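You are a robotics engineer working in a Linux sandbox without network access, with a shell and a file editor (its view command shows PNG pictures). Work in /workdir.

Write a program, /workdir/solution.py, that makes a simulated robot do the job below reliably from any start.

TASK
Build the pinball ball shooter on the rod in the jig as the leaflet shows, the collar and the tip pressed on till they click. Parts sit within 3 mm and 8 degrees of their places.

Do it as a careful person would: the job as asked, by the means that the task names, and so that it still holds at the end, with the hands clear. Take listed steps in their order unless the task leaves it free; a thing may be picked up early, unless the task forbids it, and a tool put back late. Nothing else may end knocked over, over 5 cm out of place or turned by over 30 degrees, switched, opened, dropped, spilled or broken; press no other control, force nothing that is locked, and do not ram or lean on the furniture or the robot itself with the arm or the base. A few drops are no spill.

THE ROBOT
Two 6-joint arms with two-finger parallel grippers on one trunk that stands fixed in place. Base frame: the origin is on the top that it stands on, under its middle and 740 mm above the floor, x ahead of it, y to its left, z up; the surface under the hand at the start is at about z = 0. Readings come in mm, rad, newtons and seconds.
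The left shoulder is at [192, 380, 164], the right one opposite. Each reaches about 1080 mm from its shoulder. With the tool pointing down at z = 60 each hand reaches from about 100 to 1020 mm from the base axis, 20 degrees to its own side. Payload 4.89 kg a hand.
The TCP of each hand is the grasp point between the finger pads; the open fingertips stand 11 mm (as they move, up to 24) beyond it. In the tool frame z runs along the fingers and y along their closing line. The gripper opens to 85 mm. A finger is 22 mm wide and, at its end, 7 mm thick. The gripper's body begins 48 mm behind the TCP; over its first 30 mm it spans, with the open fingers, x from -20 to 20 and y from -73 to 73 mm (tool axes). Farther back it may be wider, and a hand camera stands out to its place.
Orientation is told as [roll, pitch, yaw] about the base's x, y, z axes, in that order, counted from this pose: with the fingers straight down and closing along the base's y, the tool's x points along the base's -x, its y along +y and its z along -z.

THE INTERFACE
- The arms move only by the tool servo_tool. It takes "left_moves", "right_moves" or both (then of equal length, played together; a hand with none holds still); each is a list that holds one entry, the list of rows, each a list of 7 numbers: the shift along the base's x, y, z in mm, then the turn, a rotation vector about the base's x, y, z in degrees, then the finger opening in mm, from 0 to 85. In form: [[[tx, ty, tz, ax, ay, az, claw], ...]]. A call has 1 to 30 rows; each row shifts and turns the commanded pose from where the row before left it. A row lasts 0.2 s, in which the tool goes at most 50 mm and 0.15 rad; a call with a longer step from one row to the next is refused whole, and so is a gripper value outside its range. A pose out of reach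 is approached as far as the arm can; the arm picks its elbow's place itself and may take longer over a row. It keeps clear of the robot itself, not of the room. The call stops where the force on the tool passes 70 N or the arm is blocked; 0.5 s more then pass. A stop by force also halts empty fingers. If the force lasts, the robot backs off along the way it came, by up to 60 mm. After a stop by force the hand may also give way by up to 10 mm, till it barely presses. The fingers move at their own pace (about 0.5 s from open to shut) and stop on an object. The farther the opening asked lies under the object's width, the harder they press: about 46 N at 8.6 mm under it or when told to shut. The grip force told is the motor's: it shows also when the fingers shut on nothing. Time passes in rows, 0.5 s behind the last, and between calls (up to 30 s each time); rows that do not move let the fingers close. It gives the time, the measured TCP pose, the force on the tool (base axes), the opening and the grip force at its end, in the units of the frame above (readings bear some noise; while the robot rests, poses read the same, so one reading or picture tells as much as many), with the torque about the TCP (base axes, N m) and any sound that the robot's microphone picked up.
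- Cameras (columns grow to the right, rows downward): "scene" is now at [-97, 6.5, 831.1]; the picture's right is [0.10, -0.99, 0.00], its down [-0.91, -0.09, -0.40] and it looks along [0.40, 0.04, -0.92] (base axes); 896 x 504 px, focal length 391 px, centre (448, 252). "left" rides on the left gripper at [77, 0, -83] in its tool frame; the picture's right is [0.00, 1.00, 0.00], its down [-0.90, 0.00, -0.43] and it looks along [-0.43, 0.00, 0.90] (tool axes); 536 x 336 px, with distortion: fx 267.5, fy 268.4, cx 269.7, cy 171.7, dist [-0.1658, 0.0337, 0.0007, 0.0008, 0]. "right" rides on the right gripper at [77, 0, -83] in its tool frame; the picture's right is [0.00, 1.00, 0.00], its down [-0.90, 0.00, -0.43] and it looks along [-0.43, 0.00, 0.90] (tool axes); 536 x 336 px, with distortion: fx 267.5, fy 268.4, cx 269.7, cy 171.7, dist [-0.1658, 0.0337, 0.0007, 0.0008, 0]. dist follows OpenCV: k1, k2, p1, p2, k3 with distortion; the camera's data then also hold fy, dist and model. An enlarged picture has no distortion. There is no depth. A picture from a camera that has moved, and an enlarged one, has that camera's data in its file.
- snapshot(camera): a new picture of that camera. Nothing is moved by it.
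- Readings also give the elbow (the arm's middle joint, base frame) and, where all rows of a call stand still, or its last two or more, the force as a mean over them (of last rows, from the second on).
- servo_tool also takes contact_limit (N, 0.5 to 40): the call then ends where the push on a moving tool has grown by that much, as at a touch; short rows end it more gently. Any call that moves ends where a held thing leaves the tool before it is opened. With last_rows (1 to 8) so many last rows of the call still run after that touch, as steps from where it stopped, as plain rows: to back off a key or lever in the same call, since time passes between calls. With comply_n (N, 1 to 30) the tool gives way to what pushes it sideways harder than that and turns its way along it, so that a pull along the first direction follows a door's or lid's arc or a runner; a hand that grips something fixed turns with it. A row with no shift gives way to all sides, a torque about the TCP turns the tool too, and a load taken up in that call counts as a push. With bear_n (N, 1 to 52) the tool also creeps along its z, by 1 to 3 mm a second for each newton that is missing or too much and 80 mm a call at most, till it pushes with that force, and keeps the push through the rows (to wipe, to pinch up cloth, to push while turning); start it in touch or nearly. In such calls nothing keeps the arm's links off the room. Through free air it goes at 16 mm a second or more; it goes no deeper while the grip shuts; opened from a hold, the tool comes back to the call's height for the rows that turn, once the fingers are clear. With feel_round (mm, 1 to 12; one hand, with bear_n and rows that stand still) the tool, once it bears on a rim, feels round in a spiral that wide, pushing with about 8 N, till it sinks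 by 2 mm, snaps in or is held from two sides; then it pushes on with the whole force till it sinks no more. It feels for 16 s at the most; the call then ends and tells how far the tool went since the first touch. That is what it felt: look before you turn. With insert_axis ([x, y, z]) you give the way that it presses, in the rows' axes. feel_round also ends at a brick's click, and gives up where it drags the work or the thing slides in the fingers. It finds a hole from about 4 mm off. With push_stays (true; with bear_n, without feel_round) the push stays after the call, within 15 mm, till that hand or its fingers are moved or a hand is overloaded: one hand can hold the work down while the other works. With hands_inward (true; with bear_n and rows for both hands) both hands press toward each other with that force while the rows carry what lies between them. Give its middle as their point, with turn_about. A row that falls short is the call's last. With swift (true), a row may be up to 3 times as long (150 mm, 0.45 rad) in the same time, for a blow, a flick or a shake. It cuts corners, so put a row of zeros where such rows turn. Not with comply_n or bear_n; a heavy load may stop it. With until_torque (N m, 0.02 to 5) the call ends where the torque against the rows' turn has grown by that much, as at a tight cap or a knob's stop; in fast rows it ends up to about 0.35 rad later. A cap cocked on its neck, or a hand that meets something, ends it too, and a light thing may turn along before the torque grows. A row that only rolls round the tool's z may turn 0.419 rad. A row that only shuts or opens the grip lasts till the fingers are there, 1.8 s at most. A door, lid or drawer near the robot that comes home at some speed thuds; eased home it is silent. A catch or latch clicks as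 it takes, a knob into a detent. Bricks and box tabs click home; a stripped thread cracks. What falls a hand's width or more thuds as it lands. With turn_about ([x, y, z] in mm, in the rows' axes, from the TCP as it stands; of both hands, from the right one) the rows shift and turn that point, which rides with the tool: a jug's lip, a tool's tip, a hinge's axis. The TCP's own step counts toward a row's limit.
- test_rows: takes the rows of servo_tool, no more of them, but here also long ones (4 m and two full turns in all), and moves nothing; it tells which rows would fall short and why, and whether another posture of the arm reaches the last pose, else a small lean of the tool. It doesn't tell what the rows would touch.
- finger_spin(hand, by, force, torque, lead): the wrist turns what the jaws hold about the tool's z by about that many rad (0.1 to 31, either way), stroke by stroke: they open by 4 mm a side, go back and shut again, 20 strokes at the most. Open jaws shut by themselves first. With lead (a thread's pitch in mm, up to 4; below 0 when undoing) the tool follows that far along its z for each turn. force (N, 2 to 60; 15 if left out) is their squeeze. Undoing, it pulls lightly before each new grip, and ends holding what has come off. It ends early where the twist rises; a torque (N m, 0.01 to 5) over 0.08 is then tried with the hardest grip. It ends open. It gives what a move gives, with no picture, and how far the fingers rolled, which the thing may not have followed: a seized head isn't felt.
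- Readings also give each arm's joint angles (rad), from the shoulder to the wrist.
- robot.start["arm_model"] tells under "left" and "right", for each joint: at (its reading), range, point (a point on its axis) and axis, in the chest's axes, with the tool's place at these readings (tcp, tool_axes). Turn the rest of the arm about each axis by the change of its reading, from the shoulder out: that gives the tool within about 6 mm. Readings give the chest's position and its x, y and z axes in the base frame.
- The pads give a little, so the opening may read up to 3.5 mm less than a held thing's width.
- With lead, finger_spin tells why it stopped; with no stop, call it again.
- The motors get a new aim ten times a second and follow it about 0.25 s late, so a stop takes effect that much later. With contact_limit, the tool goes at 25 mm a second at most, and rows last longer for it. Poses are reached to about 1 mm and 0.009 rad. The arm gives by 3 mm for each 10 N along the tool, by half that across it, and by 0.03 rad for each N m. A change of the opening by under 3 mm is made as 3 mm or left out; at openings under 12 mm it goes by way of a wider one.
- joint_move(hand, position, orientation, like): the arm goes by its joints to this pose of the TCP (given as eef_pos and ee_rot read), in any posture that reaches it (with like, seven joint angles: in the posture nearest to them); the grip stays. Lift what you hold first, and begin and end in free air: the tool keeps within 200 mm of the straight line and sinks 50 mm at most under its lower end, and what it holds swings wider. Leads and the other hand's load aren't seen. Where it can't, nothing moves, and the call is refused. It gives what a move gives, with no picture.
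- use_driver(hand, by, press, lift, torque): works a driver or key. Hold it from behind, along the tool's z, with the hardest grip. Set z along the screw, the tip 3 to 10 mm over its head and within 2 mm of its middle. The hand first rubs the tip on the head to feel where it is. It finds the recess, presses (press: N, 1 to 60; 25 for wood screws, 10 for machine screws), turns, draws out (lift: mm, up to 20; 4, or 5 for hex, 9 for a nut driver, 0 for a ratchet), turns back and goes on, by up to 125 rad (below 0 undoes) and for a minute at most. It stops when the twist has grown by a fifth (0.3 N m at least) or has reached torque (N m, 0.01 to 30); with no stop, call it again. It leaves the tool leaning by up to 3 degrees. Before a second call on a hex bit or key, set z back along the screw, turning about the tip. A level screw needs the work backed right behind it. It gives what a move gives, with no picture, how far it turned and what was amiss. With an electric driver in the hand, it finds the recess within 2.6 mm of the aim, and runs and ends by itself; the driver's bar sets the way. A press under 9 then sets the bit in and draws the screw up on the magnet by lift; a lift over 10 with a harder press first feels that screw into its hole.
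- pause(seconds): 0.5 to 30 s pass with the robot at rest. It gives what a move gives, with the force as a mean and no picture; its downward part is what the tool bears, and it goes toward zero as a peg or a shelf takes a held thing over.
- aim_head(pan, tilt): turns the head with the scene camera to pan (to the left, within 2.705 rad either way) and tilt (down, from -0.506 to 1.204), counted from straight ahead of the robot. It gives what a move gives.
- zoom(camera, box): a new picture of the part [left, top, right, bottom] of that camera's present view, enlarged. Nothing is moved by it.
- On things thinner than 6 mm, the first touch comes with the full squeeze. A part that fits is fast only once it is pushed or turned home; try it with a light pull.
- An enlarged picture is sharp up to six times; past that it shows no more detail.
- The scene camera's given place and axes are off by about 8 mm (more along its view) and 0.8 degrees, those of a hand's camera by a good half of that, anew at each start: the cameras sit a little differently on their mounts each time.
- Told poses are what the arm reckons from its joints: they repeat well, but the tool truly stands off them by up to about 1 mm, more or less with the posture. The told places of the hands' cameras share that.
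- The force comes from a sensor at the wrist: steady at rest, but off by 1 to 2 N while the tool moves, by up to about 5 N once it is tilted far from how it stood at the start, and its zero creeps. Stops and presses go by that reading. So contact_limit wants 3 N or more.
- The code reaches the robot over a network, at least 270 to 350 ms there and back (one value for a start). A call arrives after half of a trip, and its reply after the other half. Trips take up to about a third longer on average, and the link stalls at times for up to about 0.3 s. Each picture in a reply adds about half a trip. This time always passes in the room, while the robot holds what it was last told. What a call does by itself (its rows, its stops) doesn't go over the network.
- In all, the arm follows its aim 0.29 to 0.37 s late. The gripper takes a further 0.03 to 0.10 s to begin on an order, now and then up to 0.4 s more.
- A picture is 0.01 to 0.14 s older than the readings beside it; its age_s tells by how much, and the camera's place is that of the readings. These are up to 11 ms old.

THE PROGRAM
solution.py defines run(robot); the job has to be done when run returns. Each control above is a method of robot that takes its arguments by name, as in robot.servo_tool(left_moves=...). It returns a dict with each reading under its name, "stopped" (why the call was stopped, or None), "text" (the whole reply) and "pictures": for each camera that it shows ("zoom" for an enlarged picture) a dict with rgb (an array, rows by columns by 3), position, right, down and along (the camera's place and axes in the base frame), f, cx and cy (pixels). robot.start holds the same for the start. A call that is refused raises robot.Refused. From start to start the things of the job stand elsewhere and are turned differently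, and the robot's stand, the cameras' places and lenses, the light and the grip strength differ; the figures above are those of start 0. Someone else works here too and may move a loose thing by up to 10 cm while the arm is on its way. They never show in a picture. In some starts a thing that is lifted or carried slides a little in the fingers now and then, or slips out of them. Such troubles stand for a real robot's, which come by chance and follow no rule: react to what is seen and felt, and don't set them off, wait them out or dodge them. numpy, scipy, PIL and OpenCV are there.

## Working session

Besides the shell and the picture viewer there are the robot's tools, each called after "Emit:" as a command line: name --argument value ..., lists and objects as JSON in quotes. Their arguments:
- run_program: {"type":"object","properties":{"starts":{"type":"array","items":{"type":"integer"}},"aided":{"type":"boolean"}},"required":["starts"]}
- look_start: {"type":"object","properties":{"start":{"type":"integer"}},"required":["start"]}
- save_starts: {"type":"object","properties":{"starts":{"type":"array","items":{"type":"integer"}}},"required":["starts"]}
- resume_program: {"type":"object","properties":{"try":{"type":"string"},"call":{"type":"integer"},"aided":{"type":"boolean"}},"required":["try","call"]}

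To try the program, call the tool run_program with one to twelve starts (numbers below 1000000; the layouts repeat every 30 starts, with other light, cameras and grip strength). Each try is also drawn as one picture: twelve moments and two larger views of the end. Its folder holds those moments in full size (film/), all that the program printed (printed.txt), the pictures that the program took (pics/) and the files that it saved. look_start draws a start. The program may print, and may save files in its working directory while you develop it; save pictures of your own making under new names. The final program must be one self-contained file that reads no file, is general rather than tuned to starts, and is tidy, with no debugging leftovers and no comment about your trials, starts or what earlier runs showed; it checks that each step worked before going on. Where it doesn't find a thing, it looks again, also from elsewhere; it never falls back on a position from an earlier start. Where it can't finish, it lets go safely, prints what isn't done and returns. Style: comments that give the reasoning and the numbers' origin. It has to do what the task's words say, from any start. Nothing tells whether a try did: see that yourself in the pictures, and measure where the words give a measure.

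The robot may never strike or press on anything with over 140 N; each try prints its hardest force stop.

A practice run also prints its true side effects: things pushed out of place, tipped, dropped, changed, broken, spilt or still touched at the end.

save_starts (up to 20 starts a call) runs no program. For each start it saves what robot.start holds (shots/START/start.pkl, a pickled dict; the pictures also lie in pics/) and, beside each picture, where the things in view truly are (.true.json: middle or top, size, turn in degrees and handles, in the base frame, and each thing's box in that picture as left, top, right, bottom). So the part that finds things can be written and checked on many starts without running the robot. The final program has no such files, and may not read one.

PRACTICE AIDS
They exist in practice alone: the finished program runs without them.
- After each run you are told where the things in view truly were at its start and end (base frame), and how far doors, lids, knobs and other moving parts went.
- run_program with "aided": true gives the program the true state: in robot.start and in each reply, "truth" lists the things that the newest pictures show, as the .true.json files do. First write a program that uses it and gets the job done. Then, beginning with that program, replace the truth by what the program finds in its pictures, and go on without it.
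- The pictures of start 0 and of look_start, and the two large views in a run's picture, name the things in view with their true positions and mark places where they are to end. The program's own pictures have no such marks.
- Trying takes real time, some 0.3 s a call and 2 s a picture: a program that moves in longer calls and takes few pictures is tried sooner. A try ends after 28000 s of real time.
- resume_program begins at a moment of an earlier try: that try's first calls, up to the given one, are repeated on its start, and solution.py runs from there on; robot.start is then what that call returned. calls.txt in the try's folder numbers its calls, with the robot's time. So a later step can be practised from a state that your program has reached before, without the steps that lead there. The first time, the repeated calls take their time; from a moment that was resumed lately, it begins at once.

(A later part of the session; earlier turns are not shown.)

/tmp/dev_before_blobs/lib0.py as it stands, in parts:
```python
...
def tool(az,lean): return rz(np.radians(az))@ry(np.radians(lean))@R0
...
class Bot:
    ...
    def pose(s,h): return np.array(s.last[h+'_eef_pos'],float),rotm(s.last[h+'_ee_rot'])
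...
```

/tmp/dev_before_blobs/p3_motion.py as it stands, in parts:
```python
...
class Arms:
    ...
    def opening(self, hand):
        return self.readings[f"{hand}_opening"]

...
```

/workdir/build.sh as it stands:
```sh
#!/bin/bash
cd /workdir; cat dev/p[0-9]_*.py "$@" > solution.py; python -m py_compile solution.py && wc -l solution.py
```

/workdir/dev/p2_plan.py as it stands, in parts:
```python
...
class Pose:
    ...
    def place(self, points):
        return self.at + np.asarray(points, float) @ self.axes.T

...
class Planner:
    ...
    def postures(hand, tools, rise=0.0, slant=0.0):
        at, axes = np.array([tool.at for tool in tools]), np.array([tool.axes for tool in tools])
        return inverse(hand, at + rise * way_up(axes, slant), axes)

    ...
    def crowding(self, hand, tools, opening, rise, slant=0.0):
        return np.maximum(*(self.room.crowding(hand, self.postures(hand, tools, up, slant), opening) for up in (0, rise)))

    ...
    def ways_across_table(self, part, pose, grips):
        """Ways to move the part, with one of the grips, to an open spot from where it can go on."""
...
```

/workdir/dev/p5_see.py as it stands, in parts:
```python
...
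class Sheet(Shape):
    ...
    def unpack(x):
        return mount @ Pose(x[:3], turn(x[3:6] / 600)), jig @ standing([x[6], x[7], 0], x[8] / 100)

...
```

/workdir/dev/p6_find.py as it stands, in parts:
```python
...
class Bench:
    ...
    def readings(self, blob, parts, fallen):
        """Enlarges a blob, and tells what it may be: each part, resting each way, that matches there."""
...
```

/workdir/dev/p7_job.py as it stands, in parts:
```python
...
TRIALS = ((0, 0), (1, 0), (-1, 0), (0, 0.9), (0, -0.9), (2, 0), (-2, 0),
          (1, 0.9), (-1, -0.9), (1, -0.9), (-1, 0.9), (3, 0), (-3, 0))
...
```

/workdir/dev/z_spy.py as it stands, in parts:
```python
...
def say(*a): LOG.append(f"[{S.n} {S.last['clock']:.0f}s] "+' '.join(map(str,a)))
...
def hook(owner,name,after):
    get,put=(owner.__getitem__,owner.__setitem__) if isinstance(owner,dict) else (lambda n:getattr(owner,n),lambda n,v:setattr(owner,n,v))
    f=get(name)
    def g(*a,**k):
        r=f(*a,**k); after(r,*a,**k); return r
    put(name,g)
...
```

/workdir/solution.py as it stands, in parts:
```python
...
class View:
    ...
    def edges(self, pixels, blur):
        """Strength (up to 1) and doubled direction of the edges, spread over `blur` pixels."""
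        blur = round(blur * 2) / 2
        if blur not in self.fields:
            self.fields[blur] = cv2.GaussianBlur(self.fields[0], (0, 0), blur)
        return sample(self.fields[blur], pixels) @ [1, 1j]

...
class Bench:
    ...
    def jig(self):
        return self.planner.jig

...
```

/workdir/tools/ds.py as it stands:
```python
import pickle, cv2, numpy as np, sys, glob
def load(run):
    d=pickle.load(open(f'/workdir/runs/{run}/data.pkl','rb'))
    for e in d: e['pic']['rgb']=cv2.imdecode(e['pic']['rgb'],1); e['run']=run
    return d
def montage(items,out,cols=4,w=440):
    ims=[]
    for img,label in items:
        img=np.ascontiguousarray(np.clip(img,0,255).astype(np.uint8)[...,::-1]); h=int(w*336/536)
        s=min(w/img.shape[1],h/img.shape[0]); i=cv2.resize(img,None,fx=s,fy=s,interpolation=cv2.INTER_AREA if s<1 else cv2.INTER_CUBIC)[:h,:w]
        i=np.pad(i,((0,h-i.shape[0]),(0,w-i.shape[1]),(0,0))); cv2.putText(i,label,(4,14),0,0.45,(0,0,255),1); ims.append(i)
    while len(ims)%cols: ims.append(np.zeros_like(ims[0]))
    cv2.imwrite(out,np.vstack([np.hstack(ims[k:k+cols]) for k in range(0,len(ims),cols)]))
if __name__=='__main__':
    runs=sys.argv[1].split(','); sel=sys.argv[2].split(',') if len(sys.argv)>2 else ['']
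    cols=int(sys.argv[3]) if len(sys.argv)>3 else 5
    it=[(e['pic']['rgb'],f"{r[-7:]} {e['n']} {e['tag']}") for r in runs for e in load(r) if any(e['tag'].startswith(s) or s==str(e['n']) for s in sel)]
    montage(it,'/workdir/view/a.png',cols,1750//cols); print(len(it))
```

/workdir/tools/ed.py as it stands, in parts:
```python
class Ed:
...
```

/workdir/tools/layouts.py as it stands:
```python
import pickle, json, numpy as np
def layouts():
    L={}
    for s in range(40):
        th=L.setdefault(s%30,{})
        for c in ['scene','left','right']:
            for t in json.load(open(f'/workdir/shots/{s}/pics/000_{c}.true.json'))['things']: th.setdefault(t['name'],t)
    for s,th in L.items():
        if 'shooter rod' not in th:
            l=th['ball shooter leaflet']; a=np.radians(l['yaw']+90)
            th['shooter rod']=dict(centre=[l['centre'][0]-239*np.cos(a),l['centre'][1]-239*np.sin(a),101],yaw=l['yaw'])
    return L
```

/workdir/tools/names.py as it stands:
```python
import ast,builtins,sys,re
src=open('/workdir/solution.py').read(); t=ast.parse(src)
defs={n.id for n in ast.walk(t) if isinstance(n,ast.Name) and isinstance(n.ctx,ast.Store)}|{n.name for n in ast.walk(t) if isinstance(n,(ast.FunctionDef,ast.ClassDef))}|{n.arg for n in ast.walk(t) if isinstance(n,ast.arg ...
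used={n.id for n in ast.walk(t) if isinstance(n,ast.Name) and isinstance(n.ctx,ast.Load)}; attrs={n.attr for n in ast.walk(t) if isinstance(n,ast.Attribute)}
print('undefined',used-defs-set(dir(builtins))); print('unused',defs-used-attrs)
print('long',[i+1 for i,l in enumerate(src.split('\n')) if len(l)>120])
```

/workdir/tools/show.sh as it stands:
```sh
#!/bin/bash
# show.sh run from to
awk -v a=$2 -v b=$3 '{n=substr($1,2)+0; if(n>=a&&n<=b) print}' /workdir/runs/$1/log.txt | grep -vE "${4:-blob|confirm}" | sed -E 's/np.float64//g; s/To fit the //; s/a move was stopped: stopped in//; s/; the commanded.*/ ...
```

```bash
cd /workdir && cat > dev/z_endgrip.py <<'E'
FORCED=set(); _plan=Planner.plan
def plan(pl,part,pose):
    if not pose.upright and part not in FORCED:
        FORCED.add(part)
        grips=[g for g in pl.grips(part,pose,False) if g.width!=2*part.radius][:30]
        ways=list(islice(pl.ways_across_table(part,pose,grips),4)) if grips else []
        if ways:
            g=min(ways,key=lambda g:g.cost); say('FORCED',part.name,g.width,g.opening,round(np.degrees(np.arcsin(g.tool.axes[2,0]))),g.goal.at); return g
        say('no forced grip',part.name,len(grips))
    return _plan(pl,part,pose)
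Planner.plan=plan
hook(Arms,'fingers',lambda r,a,h,o: sys._getframe(2).f_code.co_name=='pick' and o<a.opening(h)-3 and say('   shut',o,r,a.readings[h+'_grasp_force']))
E
./build.sh dev/z_spy.py dev/z_topple.py dev/z_endgrip.py
```

```text
1916 solution.py
```

Emit:
run_program --starts '[28,12,21]' --aided true

```text
start 28: the program ran to its end; ended at 1419 s after 740 calls; force stops 0; side effects: none; picture: runs/032_start28/film.png
truly, at the start (base frame, mm): short barrel spring middle [413.0, 335.0, 10.0], turned 97.0 degrees; shooter housing middle [31.0, 159.0, 23.0], turned -139.0 degrees; long shooter spring middle [299.0, 338.0, 44.0], turned -123.0 degrees; brass shooter collar middle [119.0, 313.0, 5.0], turned 134.0 degrees; white shooter tip middle [105.0, 176.0, 8.0], turned -170.0 degrees; ball shooter leaflet middle [366.0, 7.0, 133.0], turned -123.0 degrees; scrap tray middle [454.0, 547.0, 13.0], turned -123.0 degrees; brass post nut middle [644.0, 725.0, 63.0], turned -123.0 degrees; playfield leaflet middle [768.0, 580.0, 133.0], turned -123.0 degrees; shooter rod middle [166.0, 138.0, 101.0], turned -123.0 degrees; spring peg block middle [271.0, 297.0, 10.0], turned -123.0 degrees
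truly, at the end (base frame, mm): short barrel spring middle [166.0, 138.0, 42.0], turned -140.0 degrees; shooter housing middle [167.0, 137.0, 74.0], turned 57.0 degrees; long shooter spring middle [166.0, 137.0, 130.0], turned -17.0 degrees; brass shooter collar middle [167.0, 138.0, 169.0], turned -25.0 degrees; white shooter tip middle [167.0, 138.0, 192.0], turned 43.0 degrees
[436] To fit the long spring: it is no longer where it was seen; trying again.
[514] To fit the long spring: it isn't to be seen on the rod; trying again.
[740] The shooter is built.

start 12: the program ran to its end; ended at 1230 s after 742 calls; force stops 0; side effects: none; picture: runs/032_start12/film.png
truly, at the start (base frame, mm): short barrel spring middle [323.0, 395.0, 10.0], turned -54.0 degrees; shooter housing middle [256.0, -199.0, 23.0], turned -28.0 degrees; long shooter spring middle [236.0, 359.0, 44.0], turned -101.0 degrees; brass shooter collar middle [87.0, 34.0, 5.0], turned 152.0 degrees; white shooter tip middle [147.0, -11.0, 8.0], turned 53.0 degrees; ball shooter leaflet middle [466.0, 122.0, 133.0], turned -78.0 degrees; shooter rod middle [232.0, 74.0, 101.0], turned -78.0 degrees; playfield leaflet middle [345.0, 812.0, 133.0], turned -78.0 degrees
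truly, at the end (base frame, mm): short barrel spring middle [232.0, 74.0, 42.0], turned -96.0 degrees; shooter housing middle [232.0, 74.0, 74.0], turned -78.0 degrees; long shooter spring middle [232.0, 74.0, 130.0], turned -129.0 degrees; brass shooter collar middle [232.0, 74.0, 169.0], turned -97.0 degrees; white shooter tip middle [232.0, 74.0, 192.0], turned -87.0 degrees
[143] To fit the short spring: it is no longer where it was seen; trying again.
[276] To fit the short spring: a move was stopped: stopped in row 4 (left hand): the held thing left the tool; the commanded pose is now the measured one; trying again.
[412] To fit the housing: a move was stopped: stopped in row 6 (left hand): the held thing left the tool; the commanded pose is now the measured one; trying again.
[742] The shooter is built.

start 21: the program ran to its end; ended at 879 s after 453 calls; force stops 0; side effects: none; picture: runs/032_start21/film.png
truly, at the start (base frame, mm): short barrel spring middle [191.0, 405.0, 10.0], turned -87.0 degrees; shooter housing middle [200.0, -182.0, 23.0], turned -78.0 degrees; long shooter spring middle [268.0, 345.0, 44.0], turned -97.0 degrees; brass shooter collar middle [180.0, -9.0, 5.0], turned 30.0 degrees; white shooter tip middle [342.0, -202.0, 8.0], turned 152.0 degrees; ball shooter leaflet middle [487.0, -31.0, 133.0], turned -62.0 degrees; spring peg block middle [262.0, 295.0, 10.0], turned -97.0 degrees
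truly, at the end (base frame, mm): short barrel spring middle [164.0, 440.0, 10.0], turned 23.0 degrees; shooter housing middle [200.0, -182.0, 23.0], turned -78.0 degrees; long shooter spring middle [268.0, 345.0, 44.0], turned -97.0 degrees; brass shooter collar middle [180.0, -9.0, 5.0], turned 30.0 degrees; white shooter tip middle [342.0, -202.0, 8.0], turned 152.0 degrees
[359] To fit the short spring: no grip has worked so far; trying again.
[399] To fit the short spring: no grip has worked so far; trying again.
[450] Can't fit the short spring: neither hand can get at it.
[453] Not done: fit the short spring, fit the housing, set the housing straight, fit the long spring, fit the collar, press the collar on, keep the housing straight, fit the tip, press the tip on.
```

```bash
cd /workdir && for r in 032_start28 032_start12; do echo == $r; grep -E "FORCED|no forced|shut|DROP|PLAN|>>>|truth" runs/$r/log.txt | sed -E 's/np.float64//g' | cut -c1-190; done
```

```text
== 032_start28
[131 216s]    truth {'centre': [413.0, 335.0, 10.0], 'tilt': 0, 'foot_top_z': [0.0, 19.0]}
[131 216s] PLAN short spring [411.1 333.5   0. ] upright ('right', 32, 18.0, 34.0, 0.0, (0.5), None)
[138 231s]    shut 0 17.6 40.1
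[142 242s] DROP short spring from [473.9 379.3  73.8]
[185 314s]    truth {'centre': [364.0, 409.0, 10.0], 'tilt': 0, 'foot_top_z': [0.0, 19.0]}
[185 314s] PLAN short spring [362.6 408.2   0. ] upright ('right', 24, 18.0, 34.0, 0.0, (0.8), None)
[192 328s]    shut 0 17.2 39.8
[207 364s] PLAN housing [ 30.  157.4   0. ] upright ('right', 40, 18.5, 34.5, 0.0, (0.3), None)
[214 381s]    shut 0 18.4 39.8
[217 390s] DROP housing from [ 26.9 157.8  80.7]
[267 471s]    truth {'centre': [60.0, 74.0, 23.0], 'tilt': 0, 'foot_top_z': [0.0, 45.0]}
[267 471s] PLAN housing [58.1 72.6  0. ] upright ('right', 40, 18.5, 34.5, 0.0, (0.2), None)
[274 487s]    shut 0 18.8 39.4
[292 527s] PLAN long spring [296.8 337.2  10. ] upright ('right', 24, 14.0, 30.0, 0.0, (0.8), None)
[299 542s]    shut 0 14.0 39.3
[300 544s] DROP long spring from [302.5 340.9 142.7]
[432 822s]    truth {'centre': [304.0, 343.0, 44.0], 'tilt': 14, 'foot_top_z': [9.0, 79.0]}
[432 822s] FORCED long spring 67.0 83.0 -8 [376.4 355.4   7. ]
[436 831s] >>> To fit the long spring: it is no longer where it was seen; trying again.
[486 916s]    truth {'centre': [304.0, 343.0, 44.0], 'tilt': 14, 'foot_top_z': [9.0, 79.0]}
[486 916s] PLAN long spring [309.  345.2  10. ] upright ('right', 24, 14.0, 30.0, 0.0, (0.8), None)
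[493 930s]    shut 0 14.0 39.9
[514 971s] >>> To fit the long spring: it isn't to be seen on the rod; trying again.
[558 1049s]    truth {'centre': [129.0, 0.0, 7.0], 'tilt': 90, 'foot_top_z': [0.0, 15.0]}
[558 1049s] PLAN long spring [101.7 -17.8   7. ] lying ('right', -12, 14.0, 30.0, 0.0, (1.5), None)
[566 1070s]    shut 0 14.4 40.0
[582 1110s] PLAN collar [117.2 312.3   0. ] upright ('left', 40, 18.0, 34.0, 0.0, (1.1), None)
[597 1144s] PLAN collar [117.2 312.3   0. ] upright ('left', 48, 18.0, 34.0, 0.0, (0.5), None)
[598 1144s] PLAN collar [117.2 312.3   0. ] upright ('left', 40, 18.0, 34.0, 0.0, (1.5), None)
[604 1160s]    shut 0 18.0 40.0
[608 1172s] DROP collar from [177.  348.6  78.9]
[648 1232s]    truth {'centre': [202.0, 325.0, 5.0], 'tilt': 0, 'foot_top_z': [0.0, 10.0]}
[648 1232s] PLAN collar [201.8 324.4   0. ] upright ('left', 40, 18.0, 34.0, 0.0, (0.2), None)
[655 1245s]    shut 0 18.0 39.6
[688 1306s] FORCED tip 22.0 38.0 12 [ 38.9 235.1   8. ]
[698 1332s]    shut 12.0 19.2 38.8
[704 1346s] PLAN tip [ 38.9 235.1   8. ] lying ('right', 0, 16.0, 32.0, 0.0, (1.1), None)
[711 1360s]    shut 0 13.6 39.5
[740 1419s] >>> The shooter is built.
== 032_start12
[139 189s]    truth {'centre': [323.0, 395.0, 10.0], 'tilt': 0, 'foot_top_z': [0.0, 19.0]}
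[139 189s] PLAN short spring [323.8 394.1   0. ] upright ('right', 24, 18.0, 34.0, 0.0, (0.8), None)
[143 198s] >>> To fit the short spring: it is no longer where it was seen; trying again.
[177 243s]    truth {'centre': [385.0, 355.0, 10.0], 'tilt': 0, 'foot_top_z': [0.0, 19.0]}
[177 243s] PLAN short spring [386.8 354.8   0. ] upright ('right', 40, 18.0, 34.0, 0.0, (1.1), None)
[179 246s] PLAN short spring [386.8 354.8   0. ] upright ('left', 40, 18.0, 34.0, 0.0, (1.9), None)
[199 289s]    shut 0 17.3 43.6
[202 298s] DROP short spring from [476.6 408.2  68.3]
[254 376s]    truth {'centre': [392.0, 416.0, 9.0], 'tilt': 90, 'foot_top_z': [-2.0, 20.0]}
[254 376s] FORCED short spring 19.0 35.0 12 [ 90.  212.1   9. ]
[262 396s]    shut 0 18.7 43.8
[268 411s] PLAN short spring [ 90.  212.1   9. ] lying ('left', -24, 18.0, 34.0, 0.0, (0.5), None)
[275 424s]    shut 0 16.8 43.8
[276 426s] >>> To fit the short spring: a move was stopped: stopped in row 4 (left hand): the held thing left the tool; the commanded pose is now the measured one; trying again.
[328 498s]    truth {'centre': [45.0, 186.0, 9.0], 'tilt': 90, 'foot_top_z': [-1.0, 18.0]}
[328 498s] PLAN short spring [ 36.8 180.6   9. ] lying ('left', -24, 18.0, 34.0, 0.0, (0.5), None)
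[335 512s]    shut 0 17.5 43.8
[351 551s] PLAN housing [ 255.4 -198.1    0. ] upright ('left', 40, 18.5, 34.5, 0.0, (0.3), None)
[358 564s]    shut 0 18.7 43.8
[361 572s] DROP housing from [ 205.2 -217.5   76.4]
[402 636s]    truth {'centre': [262.0, -114.0, 23.0], 'tilt': 0, 'foot_top_z': [0.0, 45.0]}
[402 636s] PLAN housing [ 262. -113.    0.] upright ('left', 40, 18.5, 34.5, 0.0, (0.3), None)
[409 651s]    shut 0 18.5 43.8
[412 656s] >>> To fit the housing: a move was stopped: stopped in row 6 (left hand): the held thing left the tool; the commanded pose is now the measured one; trying again.
[484 754s]    truth {'centre': [232.0, -22.0, 18.0], 'tilt': 115, 'foot_top_z': [-17.0, 53.0]}
[484 754s] FORCED housing 44.0 60.0 0 [279.8 -95.3  28.3]
[491 767s]    shut 34.0 43.9 41.0
[497 778s] PLAN housing [279.8 -95.3  28.3] lying ('left', -36, 18.5, 28.5, 1.5, (3.3), None)
[504 791s]    shut 0 18.7 43.3
[522 827s] PLAN long spring [235.6 358.5  10. ] upright ('left', 40, 14.0, 30.0, 0.0, (0.3), None)
[529 840s]    shut 0 14.4 43.7
[533 852s] DROP long spring from [291.7 422.8  65.9]
[574 918s]    truth {'centre': [278.0, 432.0, 7.0], 'tilt': 90, 'foot_top_z': [-1.0, 16.0]}
[574 918s] FORCED long spring 67.0 83.0 0 [106.4 255.    7. ]
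[580 934s] PLAN long spring [308.1 415.7   7. ] lying ('right', 0, 14.0, 30.0, 0.0, (1.1), None)
[587 948s]    shut 0 13.9 43.9
[603 984s] PLAN collar [87.2 34.8  0. ] upright ('right', 32, 18.0, 34.0, 0.0, (0.4), None)
[611 1002s]    shut 0 17.5 43.4
[615 1014s] DROP collar from [49.7 84.7 78.9]
[653 1064s]    truth {'centre': [75.0, 95.0, 5.0], 'tilt': 180, 'foot_top_z': [0.0, 10.0]}
[653 1064s] PLAN collar [74.2 94.8  0. ] upright ('right', 40, 18.0, 34.0, 0.0, (0.2), None)
[660 1078s]    shut 0 17.5 44.4
[692 1132s] FORCED tip 22.0 38.0 0 [ 187.6 -110.     8. ]
[699 1145s]    shut 12.0 18.7 43.8
[705 1158s] PLAN tip [ 187.6 -110.     8. ] lying ('right', -24, 16.0, 32.0, 0.0, (0.5), None)
[713 1177s]    shut 0 13.2 44.0
[742 1230s] >>> The shooter is built.
```

```bash
cd /workdir && tools/show.sh 032_start21 0 460 "blob|confirm" 200 | head -90
```

```text
[8] jig [230.4  77.4   0. ] 0.88
[20] adjust 9 jig [232.5  74. ] [232.0, 74.0, 101.0] mount [-0.4 -1.7  5.8] miss [0.1 0.  0.1 0.2 0.1 0.2 0.1 0.1 0.1]
[23] leaflet 0.96 [ 135.4 -178.1    1. ]
[83]   no viewpoint [ -4.9 454.6   8. ] 500
[227] adjust 9 jig [232.1  74.1] [232.0, 74.0, 101.0] mount [  0.4  -0.1 -11.1] miss [0.1 0.1 0.2 0.1 0.1 0.1 0.2 0.1 0.2]
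[260] surveyed ['block', 'collar', 'housing', 'tip', 'long spring', 'short spring'] tiles 32
[260]    truth {'centre': [191.0, 405.0, 10.0], 'tilt': 0, 'foot_top_z': [0.0, 19.0]}
[260] PLAN short spring [192.  406.2   0. ] upright ('left', 40, 18.0, 34.0, 0.0, (0.7), None)
[265]   pick short spring | 0.76  err [ 0.4 -0.5 -0.5] 
[268]    shut 0 17.2 30.7
[269]   picked (17.2, 17.2)
[270] test_rows left hand would fall short: row 17 (row 17: the arm would meet the robot's body; short by 6.0 mm and 0.0 rad; no clear posture reaches the last pose from here)
[273] DROP short spring from [174.2 347.4  72.5]
[288]   on rod short spring 0.09 None
[327] surveyed ['block', 'housing', 'long spring', 'collar', 'tip', 'short spring'] tiles 33
[327]    truth {'centre': [164.0, 440.0, 10.0], 'tilt': 0, 'foot_top_z': [0.0, 19.0]}
[327] PLAN short spring [162.8 440.2   0. ] upright ('left', 48, 18.0, 34.0, 0.0, (1.4), None)
[329] test_rows left hand would fall short: row 14, 15, 16, 18 (row 14: the arm would meet the robot's body; short by 5.0 mm and 0.017 rad; no clear posture reaches the last pose from here)
[329]   picked False
[329] PLAN short spring [162.8 440.2   0. ] upright ('right', 40, 18.0, 34.0, 0.0, (2.3), None)
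[334] test_rows right hand would fall short: row 13, 14 (row 13: the arm would meet the robot's body; short by 27.0 mm and 0.035 rad; no clear posture reaches the last pose from here)
[334]   picked False
[334] PLAN short spring [162.8 440.2   0. ] upright ('left', 48, 18.0, 34.0, 0.0, (2.3), None)
[339] test_rows left hand would fall short: row 11, 12, 13 (row 11: the arm would meet the robot's body; short by 9.0 mm and 0.017 rad; another posture of the arm reaches the last pose)
[339]   picked False
[339] PLAN short spring [162.8 440.2   0. ] upright ('left', 40, 18.0, 34.0, 0.0, (3.0), None)
[340] test_rows left hand would fall short: row 12, 13 (row 12: the arm would meet the robot's body; short by 23.0 mm and 0.035 rad; no clear posture reaches the last pose from here)
[340]   picked False
[340] PLAN short spring [162.8 440.2   0. ] upright ('left', 48, 18.0, 34.0, 0.0, (3.0), None)
[341] test_rows left hand would fall short: row 21, 22, 24 (row 21: the arm would meet the robot's body; short by 4.0 mm and 0.017 rad; no clear posture reaches the last pose from here; it does with t
[341]   picked False
[341] PLAN short spring [162.8 440.2   0. ] upright ('left', 40, 18.0, 34.0, 0.0, (3.2), None)
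[342] test_rows left hand would fall short: row 12, 13 (row 12: the arm would meet the robot's body; short by 24.0 mm and 0.035 rad; no clear posture reaches the last pose from here)
[342]   picked False
[342] PLAN short spring [162.8 440.2   0. ] upright ('left', 48, 18.0, 34.0, 0.0, (3.4), None)
[343] test_rows left hand would fall short: row 12, 13, 14 (row 12: the arm would meet the robot's body; short by 9.0 mm and 0.0 rad; no clear posture reaches the last pose from here)
[343]   picked False
[343] PLAN short spring [162.8 440.2   0. ] upright ('left', 40, 18.0, 34.0, 0.0, (3.4), None)
[344] test_rows left hand would fall short: row 12, 13 (row 12: the arm would meet the robot's body; short by 27.0 mm and 0.035 rad; no clear posture reaches the last pose from here)
[344]   picked False
[344] PLAN short spring [162.8 440.2   0. ] upright ('left', 45, 18.0, 34.0, 0.0, (2.9), array([112. , 252.9,   0. ]))
[345] test_rows left hand would fall short: row 13, 14 (row 13: the arm would meet the robot's body; short by 17.0 mm and 0.035 rad; another posture of the arm reaches the last pose)
[345]   picked False
[345] PLAN short spring [162.8 440.2   0. ] upright ('left', 45, 18.0, 34.0, 0.0, (3.6), array([112. , 252.9,   0. ]))
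[346] test_rows left hand would fall short: row 12, 13, 14 (row 12: the arm would meet the robot's body; short by 10.0 mm and 0.0 rad; no clear posture reaches the last pose from here)
[346]   picked False
[346] PLAN short spring [162.8 440.2   0. ] upright ('left', 40, 18.0, 34.0, 0.0, (4.3), None)
[347] test_rows left hand would fall short: row 12, 13 (row 12: the arm would meet the robot's body; short by 28.0 mm and 0.035 rad; no clear posture reaches the last pose from here)
[347]   picked False
[347] PLAN short spring [162.8 440.2   0. ] upright ('right', 40, 18.0, 34.0, 0.0, (4.3), None)
[352] test_rows right hand would fall short: row 13, 14 (row 13: the arm would meet the robot's body; short by 27.0 mm and 0.035 rad; no clear posture reaches the last pose from here)
[352]   picked False
[352] PLAN short spring [162.8 440.2   0. ] upright ('left', 48, 18.0, 34.0, 0.0, (3.6), None)
[357] test_rows left hand would fall short: row 14, 15 (row 14: the arm would meet the robot's body; short by 20.0 mm and 0.0 rad; another posture of the arm reaches the last pose)
[357]   picked False
[357] PLAN short spring [162.8 440.2   0. ] upright ('left', 45, 18.0, 34.0, 0.0, (4.4), array([ 64.5, 283.7,   0. ]))
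[358] test_rows left hand would fall short: row 13, 14 (row 13: the arm would meet the robot's body; short by 19.0 mm and 0.035 rad; no clear posture reaches the last pose from here; it does with the 
[358]   picked False
[358] PLAN short spring [162.8 440.2   0. ] upright ('left', 45, 18.0, 34.0, 0.0, (4.5), array([112. , 252.9,   0. ]))
[359] test_rows left hand would fall short: row 11, 12, 13 (row 11: the arm would meet the robot's body; short by 10.0 mm and 0.035 rad; another posture of the arm reaches the last pose)
[359]   picked False
[359] >>> short spring: no grip has worked so far; trying again.
[362] PLAN short spring [162.8 440.2   0. ] upright ('left', 45, 18.0, 34.0, 0.0, (4.6), array([ 64.5, 283.7,   0. ]))
[364] test_rows left hand would fall short: row 12, 13, 14 (row 12: the arm would meet the robot's body; short by 19.0 mm and 0.035 rad; no clear posture reaches the last pose from here)
[364]   picked False
[364] PLAN short spring [162.8 440.2   0. ] upright ('left', 45, 18.0, 34.0, 0.0, (5.1), array([112. , 252.9,   0. ]))
[365] test_rows left hand would fall short: row 13, 14 (row 13: the arm would meet the robot's body; short by 16.0 mm and 0.035 rad; another posture of the arm reaches the last pose)
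[365]   picked False
[365] PLAN short spring [162.8 440.2   0. ] upright ('left', 45, 18.0, 34.0, 0.0, (5.1), array([112. , 252.9,   0. ]))
[366] test_rows left hand would fall short: row 12, 13, 14 (row 12: the arm would meet the robot's body; short by 10.0 mm and 0.0 rad; no clear posture reaches the last pose from here)
[366]   picked False
[366] PLAN short spring [162.8 440.2   0. ] upright ('right', 32, 18.0, 34.0, 0.0, (5.2), None)
[371] test_rows right hand would fall short: row 13, 14 (row 13: the arm would meet the robot's body; short by 29.0 mm and 0.052 rad; no clear posture reaches the last pose from here)
[371]   picked False
[371] PLAN short spring [162.8 440.2   0. ] upright ('left', 48, 18.0, 34.0, 0.0, (3.7), None)
[376] test_rows left hand would fall short: row 21, 22, 24 (row 21: the arm would meet the robot's body; short by 5.0 mm and 0.017 rad; another posture of the arm reaches the last pose)
[376]   picked False
[376] PLAN short spring [162.8 440.2   0. ] upright ('right', -30, 18.0, 34.0, 0.0, (5.5), array([112. , 252.9,   0. ]))
[381] test_rows right hand would fall short: row 13, 14 (row 13: the arm would meet the robot's body; short by 25.0 mm and 0.052 rad; no clear posture reaches the last pose from here)
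[381]   picked False
[381] PLAN short spring [162.8 440.2   0. ] upright ('right', 32, 18.0, 34.0, 0.0, (4.8), None)
[382] test_rows right hand would fall short: row 14, 15 (row 14: the arm would meet the robot's body; short by 28.0 mm and 0.035 rad; no clear posture reaches the last pose from here)
[382]   picked False
[382] PLAN short spring [162.8 440.2   0. ] upright ('right', 30, 18.0, 34.0, 0.0, (6.2), array([114.5, 254.3,   0. ]))
[383] test_rows right hand would fall short: row 13, 14 (row 13: the arm would meet the robot's body; short by 32.0 mm and 0.052 rad; no clear posture reaches the last pose from here)
[383]   picked False
[383] PLAN short spring [162.8 440.2   0. ] upright ('right', -30, 18.0, 34.0, 0.0, (6.2), array([114.5, 254.3,   0. ]))
[384] test_rows right hand would fall short: row 13, 14, 15 (row 13: the arm would meet the robot's body; short by 6.0 mm and 0.017 rad; no clear posture reaches the last pose from here)
[384]   picked False
[384] PLAN short spring [162.8 440.2   0. ] upright ('right', -30, 18.0, 34.0, 0.0, (6.5), array([114.5, 254.3,   0. ]))
```

```bash
cd /workdir && tools/show.sh 032_start28 486 520 "blob|confirm" 200; tools/show.sh 032_start12 574 590 "blob|confirm" 220; cat tools/lib.py | head -60
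```

```text
[486] surveyed ['block', 'collar', 'tip', 'long spring'] tiles 27
[486]    truth {'centre': [304.0, 343.0, 44.0], 'tilt': 14, 'foot_top_z': [9.0, 79.0]}
[486] PLAN long spring [309.  345.2  10. ] upright ('right', 24, 14.0, 30.0, 0.0, (0.8), None)
[490]   pick long spring | 0.39  err [ 6.2  2.5 -0.5] tilt 14 
[493]    shut 0 14.0 39.9
[494]   picked (14.0, 14.0)
[498]   slip [-0.2 -0.9  0.2] 0.45 err [ 3.8  5.4 -1.3] tilt 13
[500]   feel 7 [0. 0.] at [-0.1 -0.2 -7.7] F [ 2.  -1.3  1.8]
[502]   feel 100 [0. 0.] at [ -0.6  -1.6 -93.3] F [ 0.8 -3.7  1.3]
[514]   on rod long spring -0.00 None
[514] >>> long spring: it isn't to be seen on the rod; trying again.
[574] surveyed ['block', 'collar', 'tip', 'long spring'] tiles 19
[574]    truth {'centre': [278.0, 432.0, 7.0], 'tilt': 90, 'foot_top_z': [-1.0, 16.0]}
[574] FORCED long spring 67.0 83.0 0 [106.4 255.    7. ]
[580]   pick long spring - 0.64  err [ 0.7 -0.3 -0. ] dyaw 91 
[580]   picked False
[580] PLAN long spring [308.1 415.7   7. ] lying ('right', 0, 14.0, 30.0, 0.0, (1.1), None)
[584]   pick long spring - 0.58  err [ 0.5  0.1 -0. ] dyaw -90 
[587]    shut 0 13.9 43.9
[588]   picked (13.9, 13.9)
import sys,time,pickle,glob,os; sys.path[:0]=['/workdir/tools']
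for f in sorted(glob.glob('/workdir/dev/p[0-9]_*.py')): exec(compile(open(f).read(),f,'exec'))
from ds import load, montage
from layouts import layouts
np.set_printoptions(precision=2,suppress=True,linewidth=200)
NAMES=dict(zip(PARTS,['short barrel spring','shooter housing','long shooter spring','brass shooter collar','white shooter tip']))
def true_pose(part,t):
    c=np.array(t['centre'],float)
    return standing([*c[:2],t['foot_top_z'][0]],np.radians(t['yaw'])) if t['tilt']<45 else lying(part,c-part.radius*UP,np.radians(t['yaw']))
def tool_of(e,h=None):
    h=h or e['hand']; r=e['read']; return Pose(np.array(r[h+'_eef_pos']),Rotation.from_euler('xyz',r[h+'_ee_rot']).as_matrix()@TOOL_DOWN)
def world(th,e=None):
    room=Room(); r=th['shooter rod']; jig=standing([*r['centre'][:2],0],np.radians(r['yaw']+90)); furnish(room,jig)
    t=th['ball shooter leaflet']; a=np.radians(t['yaw']+90); room.solids['leaflet']=easel(np.array(t['centre'])*[1,1,0]-97*heading(a),a)
    if 'spring peg block' in th: t=th['spring peg block']; b=standing(np.array(t['centre'])*[1,1,0],np.radians(t['yaw'])); room.solids['block']=solid_of(BLOCK,b); room.solids['pegs']=pegs_of(b)
    poses={p:true_pose(p,th[n]) for p,n in NAMES.items() if n in th and th[n]['centre'][2]<46 and np.linalg.norm(np.array(th[n]['centre'][:2])-jig.at[:2])>5}
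    for p in poses: room.solids[p.name]=solid_of(p,poses[p])
    if e: room.joints={h:np.delete(e['read'][h+'_joint angles'],2) for h in HANDS}; room.parks=dict(room.joints)
    return room,jig,poses
RUNS=['010_start1','010_start4']+[f'011_start{k}' for k in (0,2,3,5,6,7,8,9,10,11,12,13)]
def told_mount(e): return tool_of(e).inverted()@told_pose(e['pic'])
def view_of(e,mount=None):
    v=View(e['pic'],tool_of(e),mount or told_mount(e)); v.raw=e['pic']['rgb']; return v
def draw(v,items,k=2):
    im=cv2.resize(v.raw,None,fx=k,fy=k,interpolation=cv2.INTER_CUBIC)
    for shape,pose,*col in items:
        px,t=shape.outline(v,pose.at[None],pose.axes[None])
        for p in px[0][np.abs(t[0])>1e-6]: cv2.circle(im,(int((p.real+.5)*k*4),int((p.imag+.5)*k*4)),6,col[0] if col else (255,0,255),-1,cv2.LINE_AA,2)
    return im
def true_jig(d):
    r=d[-1]['truth']['shooter rod']; return standing([*r['centre'][:2],0],np.radians(r['yaw']+90))
def calibrated(d,tags=('calib','jigmid'),verbose=False):
    jig=true_jig(d); out={}
    for h in HANDS:
        E=[e for e in d if e['hand']==h and e['tag'] in tags]
        if len(E)<3: continue
        m=told_mount([e for e in d if e['hand']==h][0]); seen=[s for e in E for s in sightings(view_of(e,m),jig)]
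        mount,j,miss=adjust(seen,m,jig); out[h]=mount; out['jig']=j
        c=m.inverted()@mount
        if verbose: print(d[0]['run'],h,len(seen),'/',3*len(E),'jig',(j.at-jig.at)[:2],f'{np.degrees(bearing(j.axes[:,0])):.2f}',c.at,Rotation.from_matrix(c.axes).as_rotvec(degrees=True),miss)
    return out
def dataset(runs=RUNS):
    f='/workdir/view/calib.pkl'; C=pickle.load(open(f,'rb')) if os.path.exists(f) else {}
    for run in runs:
        d=load(run)
        if 'shooter rod' not in d[-1]['truth']: continue
        if run not in C: C[run]={k:(p.at,p.axes) for k,p in calibrated(d,('calib','jigmid','jigfar')).items()}; pickle.dump(C,open(f,'wb'))
        for e in d:
            e['mount']=Pose(*C[run][e['hand']]) if e['hand'] in C[run] else told_mount(e); e['jig']=Pose(*C[run]['jig']); e['d']=d
            e['part']=next((p for p in PARTS if e['tag'].endswith(p.name)),None)
            yield e
def crop(v,im,point,mm,k=2):
    c=v.project(point); h=v.scale(point)*mm/2; M=np.array([[1,0,-(c.real+.5-h*1.6)*k],[0,1,-(c.imag+.5-h)*k]])
    return cv2.warpAffine(im,M,(int(3.2*h*k),int(2*h*k)))
def newset(pattern):
    for f in sorted(glob.glob(f'/workdir/runs/{pattern}/data.pkl')):
        d=load(f.split('/')[-2])
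        for e in d:
            if 'poses' not in e: break
            e['mount']=Pose(*e['mount']); e['poses']={k:Pose(*v) for k,v in e['poses'].items()}; e['d']=d
```

```bash
cd /workdir && cat tools/ed.py && python - <<'E'
import sys; sys.path.insert(0,'tools')
from ed import Ed
with Ed('p1_geom.py') as r:
    r('import re\nfrom collections','''"""Builds the pinball ball shooter on the rod that stands in the jig.

In the leaflet's order the short spring, the housing (flange down and along the jig), the long
spring and the collar go down the rod. The collar is pressed on till it clicks, and then the tip.

The jig, the leaflet and the parts are found with the hand cameras, by matching their edges.
Each part is looked at again just before it is gripped, felt onto the rod, and then looked for
at its seat. A part that has been moved, or has slipped out, is searched for and taken up again.
The robot doesn't keep its arms off the room, so every way is checked against a model of both.
"""
import re
from collections''')
with Ed('p2_plan.py') as r:
    r('''        return np.maximum(*(self.room.crowding(hand, self.postures(hand, tools, up, slant), opening) for up in (0, rise)))
''','''        ends = [self.postures(hand, tools, height, slant) for height in (0, rise)]
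        return np.max([self.room.crowding(hand, joints, opening) for joints in ends], axis=0)
''')
with Ed('p5_see.py') as r:
    r('for many trial poses at\n# once, and compared','for many poses at once,\n# and compared')
    r('''        trial_mount, trial_jig = unpack(x)''','''        new_mount, new_jig = unpack(x)''')
    r('view.tool @ trial_mount, trial_jig.place(point)','view.tool @ new_mount, new_jig.place(point)')
with Ed('p7_job.py') as r:
    r('''TRIALS = ((0, 0), (1, 0), (-1, 0), (0, 0.9), (0, -0.9), (2, 0), (-2, 0),
          (1, 0.9)''','''SIDESTEPS = ((0, 0), (1, 0), (-1, 0), (0, 0.9), (0, -0.9), (2, 0), (-2, 0),
             (1, 0.9)''')
    r('in TRIALS:','in SIDESTEPS:')
E
./build.sh; python tools/names.py; grep -n -iE "trial|start [0-9]|earlier|debug|truth|open\(|pickle" solution.py; grep -n "print(" solution.py
```

```text
class Ed:
    def __init__(s,p): s.p='/workdir/dev/'+p; s.s=open(s.p).read()
    def __enter__(s): return s
    def __call__(s,a,b):
        assert s.s.count(a)==1,(s.s.count(a),a)
        s.s=s.s.replace(a,b)
    def between(s,a,b,new):
        assert s.s.count(a)==1,(s.s.count(a),a)
        i=s.s.index(a); j=s.s.index(b,i) if b else len(s.s); s.s=s.s[:i]+new+s.s[j:]
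    def __exit__(s,t,*a):
        if t is None: open(s.p,'w').write(s.s)
1818 solution.py
undefined set()
unused {None, '__matmul__', 'run', '__post_init__', '_'}
long []
962:        then those of the earlier slants, then the nearer ones."""
1795:                print(f"To {name}: {setback}; trying again.")
1797:                print(f"Can't {name}: {dead_end}.")
1818:    print("Not done: " + ", ".join(undone) + "." if undone else "The shooter is built.")
```

Emit:
run_program --starts '[100,101,102,103,104,105,106,107,108,109,110,111]'

```text
start 100: the program ran to its end; ended at 359 s after 208 calls; force stops 0; side effects: none; picture: runs/033_start100/film.png
truly, at the start (base frame, mm): short barrel spring middle [136.0, 122.0, 10.0], turned -114.0 degrees; shooter housing middle [184.0, -155.0, 23.0], turned -49.0 degrees; brass shooter collar middle [274.0, 342.0, 5.0], turned -50.0 degrees; white shooter tip middle [230.0, -236.0, 8.0], turned 103.0 degrees; ball shooter leaflet middle [466.0, 122.0, 133.0], turned -78.0 degrees; shooter rod middle [232.0, 74.0, 101.0], turned -78.0 degrees; playfield leaflet middle [345.0, 812.0, 133.0], turned -78.0 degrees
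truly, at the end (base frame, mm): shooter housing middle [232.0, 74.0, 74.0], turned -79.0 degrees; long shooter spring middle [233.0, 74.0, 130.0], turned -98.0 degrees; brass shooter collar middle [232.0, 74.0, 169.0], turned -53.0 degrees; white shooter tip middle [232.0, 74.0, 192.0], turned -76.0 degrees
The shooter is built.

start 101: the program ran to its end; ended at 396 s after 210 calls; force stops 0; side effects: none; picture: runs/033_start101/film.png
truly, at the start (base frame, mm): short barrel spring middle [124.0, 133.0, 10.0], turned 161.0 degrees; shooter housing middle [363.0, -192.0, 23.0], turned 58.0 degrees; brass shooter collar middle [83.0, -29.0, 5.0], turned 59.0 degrees; white shooter tip middle [273.0, -152.0, 8.0], turned -178.0 degrees; ball shooter leaflet middle [466.0, 122.0, 133.0], turned -78.0 degrees; shooter rod middle [232.0, 74.0, 101.0], turned -78.0 degrees; spring peg block middle [57.0, 218.0, 10.0], turned -97.0 degrees
truly, at the end (base frame, mm): shooter housing middle [232.0, 74.0, 74.0], turned 100.0 degrees; long shooter spring middle [233.0, 74.0, 130.0], turned -102.0 degrees; brass shooter collar middle [232.0, 74.0, 169.0], turned 40.0 degrees; white shooter tip middle [232.0, 74.0, 192.0], turned -59.0 degrees
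The shooter is built.

start 102: the program ran to its end; ended at 681 s after 365 calls; force stops 0; side effects: none; picture: runs/033_start102/film.png
truly, at the start (base frame, mm): short barrel spring middle [323.0, 395.0, 10.0], turned -54.0 degrees; shooter housing middle [256.0, -199.0, 23.0], turned -28.0 degrees; long shooter spring middle [236.0, 359.0, 44.0], turned -101.0 degrees; brass shooter collar middle [87.0, 34.0, 5.0], turned 152.0 degrees; white shooter tip middle [147.0, -11.0, 8.0], turned 53.0 degrees; brass post nut middle [154.0, 827.0, 63.0], turned -78.0 degrees; playfield leaflet middle [345.0, 812.0, 133.0], turned -78.0 degrees; ball shooter leaflet middle [466.0, 122.0, 133.0], turned -78.0 degrees; new cover middle [76.0, 944.0, 16.0], turned -78.0 degrees; cover rest middle [68.0, 949.0, 7.0], turned -78.0 degrees; shooter rod middle [232.0, 74.0, 101.0], turned -78.0 degrees; scrap tray middle [146.0, 567.0, 13.0], turned -78.0 degrees; cracked cover middle [50.0, 1046.0, 2.0], turned -78.0 degrees
truly, at the end (base frame, mm): short barrel spring middle [233.0, 74.0, 42.0], turned 46.0 degrees; shooter housing middle [232.0, 74.0, 74.0], turned -79.0 degrees; long shooter spring middle [233.0, 74.0, 130.0], turned -104.0 degrees; brass shooter collar middle [232.0, 74.0, 169.0], turned 127.0 degrees; white shooter tip middle [232.0, 74.0, 192.0], turned -149.0 degrees
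To fit the short spring: a move was stopped: stopped in row 4 (right hand): the held thing left the tool; the commanded pose is now the measured one; trying again.
To fit the short spring: it is no longer where it was seen; trying again.
The shooter is built.

start 103: the program ran to its end; ended at 397 s after 215 calls; force stops 0; side effects: none; picture: runs/033_start103/film.png
truly, at the start (base frame, mm): short barrel spring middle [136.0, 129.0, 10.0], turned 97.0 degrees; shooter housing middle [281.0, -173.0, 23.0], turned 16.0 degrees; brass shooter collar middle [167.0, 224.0, 15.0], turned 69.0 degrees; white shooter tip middle [228.0, -11.0, 8.0], turned 11.0 degrees; ball shooter leaflet middle [466.0, 122.0, 133.0], turned -78.0 degrees; shooter rod middle [232.0, 74.0, 101.0], turned -78.0 degrees; spring peg block middle [178.0, 270.0, 10.0], turned -68.0 degrees
truly, at the end (base frame, mm): shooter housing middle [233.0, 74.0, 74.0], turned 101.0 degrees; long shooter spring middle [233.0, 74.0, 130.0], turned -80.0 degrees; brass shooter collar middle [232.0, 74.0, 169.0], turned 62.0 degrees; white shooter tip middle [232.0, 74.0, 192.0], turned 155.0 degrees
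The shooter is built.

start 104: the program ran to its end; ended at 397 s after 231 calls; force stops 0; side effects: none; picture: runs/033_start104/film.png
truly, at the start (base frame, mm): short barrel spring middle [232.0, 312.0, 10.0], turned -48.0 degrees; shooter housing middle [174.0, -173.0, 23.0], turned 112.0 degrees; long shooter spring middle [47.0, 232.0, 44.0], turned -52.0 degrees; brass shooter collar middle [195.0, 227.0, 5.0], turned -57.0 degrees; white shooter tip middle [109.0, -16.0, 8.0], turned -91.0 degrees; ball shooter leaflet middle [470.0, 116.0, 133.0], turned -78.0 degrees; shooter rod middle [232.0, 74.0, 101.0], turned -78.0 degrees; playfield leaflet middle [345.0, 812.0, 133.0], turned -78.0 degrees; scrap tray middle [146.0, 567.0, 13.0], turned -78.0 degrees
truly, at the end (base frame, mm): short barrel spring middle [233.0, 74.0, 42.0], turned -46.0 degrees; shooter housing middle [232.0, 74.0, 74.0], turned 102.0 degrees; long shooter spring middle [233.0, 74.0, 130.0], turned -70.0 degrees; brass shooter collar middle [233.0, 74.0, 169.0], turned -60.0 degrees; white shooter tip middle [233.0, 74.0, 192.0], turned 93.0 degrees
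The shooter is built.

start 105: the program ran to its end; ended at 494 s after 287 calls; force stops 0; side effects: none; picture: runs/033_start105/film.png
truly, at the start (base frame, mm): short barrel spring middle [366.0, 367.0, 10.0], turned -9.0 degrees; shooter housing middle [-3.0, 151.0, 23.0], turned 134.0 degrees; long shooter spring middle [267.0, 397.0, 44.0], turned -137.0 degrees; brass shooter collar middle [129.0, 218.0, 5.0], turned -140.0 degrees; white shooter tip middle [65.0, 170.0, 8.0], turned -115.0 degrees; ball shooter leaflet middle [366.0, 7.0, 133.0], turned -123.0 degrees; scrap tray middle [454.0, 547.0, 13.0], turned -123.0 degrees; shooter rod middle [166.0, 138.0, 101.0], turned -123.0 degrees; brass post nut middle [644.0, 725.0, 63.0], turned -123.0 degrees; playfield leaflet middle [768.0, 580.0, 133.0], turned -123.0 degrees
truly, at the end (base frame, mm): short barrel spring middle [167.0, 138.0, 42.0], turned -44.0 degrees; shooter housing middle [167.0, 138.0, 74.0], turned -123.0 degrees; long shooter spring middle [167.0, 138.0, 130.0], turned -111.0 degrees; brass shooter collar middle [167.0, 138.0, 169.0], turned -144.0 degrees; white shooter tip middle [167.0, 138.0, 192.0], turned 21.0 degrees
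To fit the housing: it is no longer where it was seen; trying again.
The shooter is built.

start 106: the program ran to its end; ended at 447 s after 232 calls; force stops 0; side effects: none; picture: runs/033_start106/film.png
truly, at the start (base frame, mm): short barrel spring middle [447.0, 367.0, 10.0], turned -62.0 degrees; shooter housing middle [103.0, -50.0, 23.0], turned -96.0 degrees; long shooter spring middle [260.0, 356.0, 44.0], turned -126.0 degrees; brass shooter collar middle [20.0, 91.0, 5.0], turned 171.0 degrees; white shooter tip middle [133.0, 215.0, 8.0], turned 75.0 degrees; ball shooter leaflet middle [370.0, 4.0, 133.0], turned -121.0 degrees; scrap tray middle [454.0, 547.0, 13.0], turned -123.0 degrees; shooter rod middle [166.0, 138.0, 101.0], turned -123.0 degrees; spring peg block middle [230.0, 315.0, 10.0], turned -126.0 degrees
truly, at the end (base frame, mm): short barrel spring middle [167.0, 138.0, 42.0], turned -64.0 degrees; shooter housing middle [166.0, 139.0, 74.0], turned 56.0 degrees; long shooter spring middle [167.0, 138.0, 130.0], turned -100.0 degrees; brass shooter collar middle [166.0, 138.0, 169.0], turned 175.0 degrees; white shooter tip middle [166.0, 138.0, 192.0], turned -36.0 degrees
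The shooter is built.

start 107: the program ran to its end; ended at 382 s after 219 calls; force stops 0; side effects: none; picture: runs/033_start107/film.png
truly, at the start (base frame, mm): short barrel spring middle [167.0, 1.0, 10.0], turned -175.0 degrees; shooter housing middle [86.0, -69.0, 23.0], turned -102.0 degrees; long shooter spring middle [192.0, 321.0, 44.0], turned -98.0 degrees; brass shooter collar middle [76.0, 215.0, 5.0], turned -142.0 degrees; white shooter tip middle [198.0, -79.0, 8.0], turned -39.0 degrees; ball shooter leaflet middle [473.0, 115.0, 133.0], turned -78.0 degrees; playfield leaflet middle [345.0, 812.0, 133.0], turned -78.0 degrees; shooter rod middle [232.0, 74.0, 101.0], turned -78.0 degrees; brass post nut middle [154.0, 827.0, 63.0], turned -78.0 degrees
truly, at the end (base frame, mm): shooter housing middle [233.0, 74.0, 74.0], turned -79.0 degrees; long shooter spring middle [233.0, 75.0, 130.0], turned -100.0 degrees; brass shooter collar middle [232.0, 74.0, 169.0], turned -162.0 degrees; white shooter tip middle [232.0, 74.0, 192.0], turned -142.0 degrees
The shooter is built.

start 108: the program ran to its end; ended at 643 s after 341 calls; force stops 0; side effects: none; picture: runs/033_start108/film.png
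truly, at the start (base frame, mm): short barrel spring middle [118.0, 109.0, 10.0], turned 2.0 degrees; shooter housing middle [244.0, -219.0, 23.0], turned -41.0 degrees; long shooter spring middle [138.0, 321.0, 44.0], turned -55.0 degrees; brass shooter collar middle [163.0, 57.0, 5.0], turned 143.0 degrees; white shooter tip middle [385.0, -184.0, 8.0], turned 123.0 degrees; ball shooter leaflet middle [466.0, 122.0, 133.0], turned -78.0 degrees; shooter rod middle [232.0, 74.0, 101.0], turned -78.0 degrees
truly, at the end (base frame, mm): shooter housing middle [232.0, 73.0, 74.0], turned -78.0 degrees; long shooter spring middle [232.0, 73.0, 130.0], turned -97.0 degrees; brass shooter collar middle [232.0, 74.0, 169.0], turned 139.0 degrees; white shooter tip middle [232.0, 74.0, 192.0], turned -56.0 degrees
To fit the short spring: a move was stopped: stopped in row 13 (right hand): the held thing left the tool; the commanded pose is now the measured one; trying again.
The shooter is built.

start 109: the program ran to its end; ended at 596 s after 331 calls; force stops 0; side effects: none; picture: runs/033_start109/film.png
truly, at the start (base frame, mm): short barrel spring middle [251.0, -44.0, 10.0], turned 104.0 degrees; shooter housing middle [282.0, -178.0, 23.0], turned -67.0 degrees; long shooter spring middle [175.0, 331.0, 44.0], turned -73.0 degrees; brass shooter collar middle [145.0, 80.0, 5.0], turned -55.0 degrees; white shooter tip middle [294.0, -89.0, 8.0], turned 17.0 degrees; ball shooter leaflet middle [466.0, 122.0, 133.0], turned -78.0 degrees
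truly, at the end (base frame, mm): shooter housing middle [232.0, 74.0, 74.0], turned 102.0 degrees; long shooter spring middle [232.0, 74.0, 130.0], turned -121.0 degrees; brass shooter collar middle [232.0, 74.0, 169.0], turned -55.0 degrees; white shooter tip middle [232.0, 74.0, 192.0], turned 34.0 degrees
To fit the housing: a move was stopped: stopped in row 5 (right hand): the held thing left the tool; the commanded pose is now the measured one; trying again.
To fit the tip: it is no longer where it was seen; trying again.
The shooter is built.

start 110: the program ran to its end; ended at 541 s after 299 calls; force stops 0; side effects: none; picture: runs/033_start110/film.png
truly, at the start (base frame, mm): short barrel spring middle [23.0, 294.0, 10.0], turned -18.0 degrees; shooter housing middle [151.0, -229.0, 23.0], turned -122.0 degrees; long shooter spring middle [244.0, 300.0, 44.0], turned -115.0 degrees; brass shooter collar middle [277.0, -54.0, 5.0], turned -64.0 degrees; white shooter tip middle [93.0, -36.0, 8.0], turned 113.0 degrees; ball shooter leaflet middle [469.0, 124.0, 133.0], turned -78.0 degrees; shooter rod middle [232.0, 74.0, 101.0], turned -78.0 degrees; spring peg block middle [223.0, 254.0, 10.0], turned -115.0 degrees
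truly, at the end (base frame, mm): shooter housing middle [232.0, 74.0, 74.0], turned -79.0 degrees; long shooter spring middle [232.0, 74.0, 130.0], turned -121.0 degrees; brass shooter collar middle [232.0, 74.0, 169.0], turned -70.0 degrees; white shooter tip middle [232.0, 74.0, 192.0], turned -71.0 degrees
To fit the housing: it doesn't slide down the rod; trying again.
The shooter is built.

start 111: the program ran to its end; ended at 465 s after 262 calls; force stops 0; side effects: none; picture: runs/033_start111/film.png
truly, at the start (base frame, mm): short barrel spring middle [191.0, 405.0, 10.0], turned -87.0 degrees; shooter housing middle [200.0, -182.0, 23.0], turned -78.0 degrees; long shooter spring middle [268.0, 345.0, 44.0], turned -97.0 degrees; brass shooter collar middle [180.0, -9.0, 5.0], turned 30.0 degrees; white shooter tip middle [342.0, -202.0, 8.0], turned 152.0 degrees; ball shooter leaflet middle [487.0, -31.0, 133.0], turned -62.0 degrees; playfield leaflet middle [345.0, 812.0, 133.0], turned -78.0 degrees
truly, at the end (base frame, mm): short barrel spring middle [233.0, 74.0, 42.0], turned -67.0 degrees; shooter housing middle [232.0, 74.0, 74.0], turned -78.0 degrees; long shooter spring middle [232.0, 74.0, 130.0], turned -117.0 degrees; brass shooter collar middle [232.0, 74.0, 169.0], turned 27.0 degrees; white shooter tip middle [232.0, 74.0, 192.0], turned -59.0 degrees
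To fit the short spring: it is no longer where it was seen; trying again.
The shooter is built.
```

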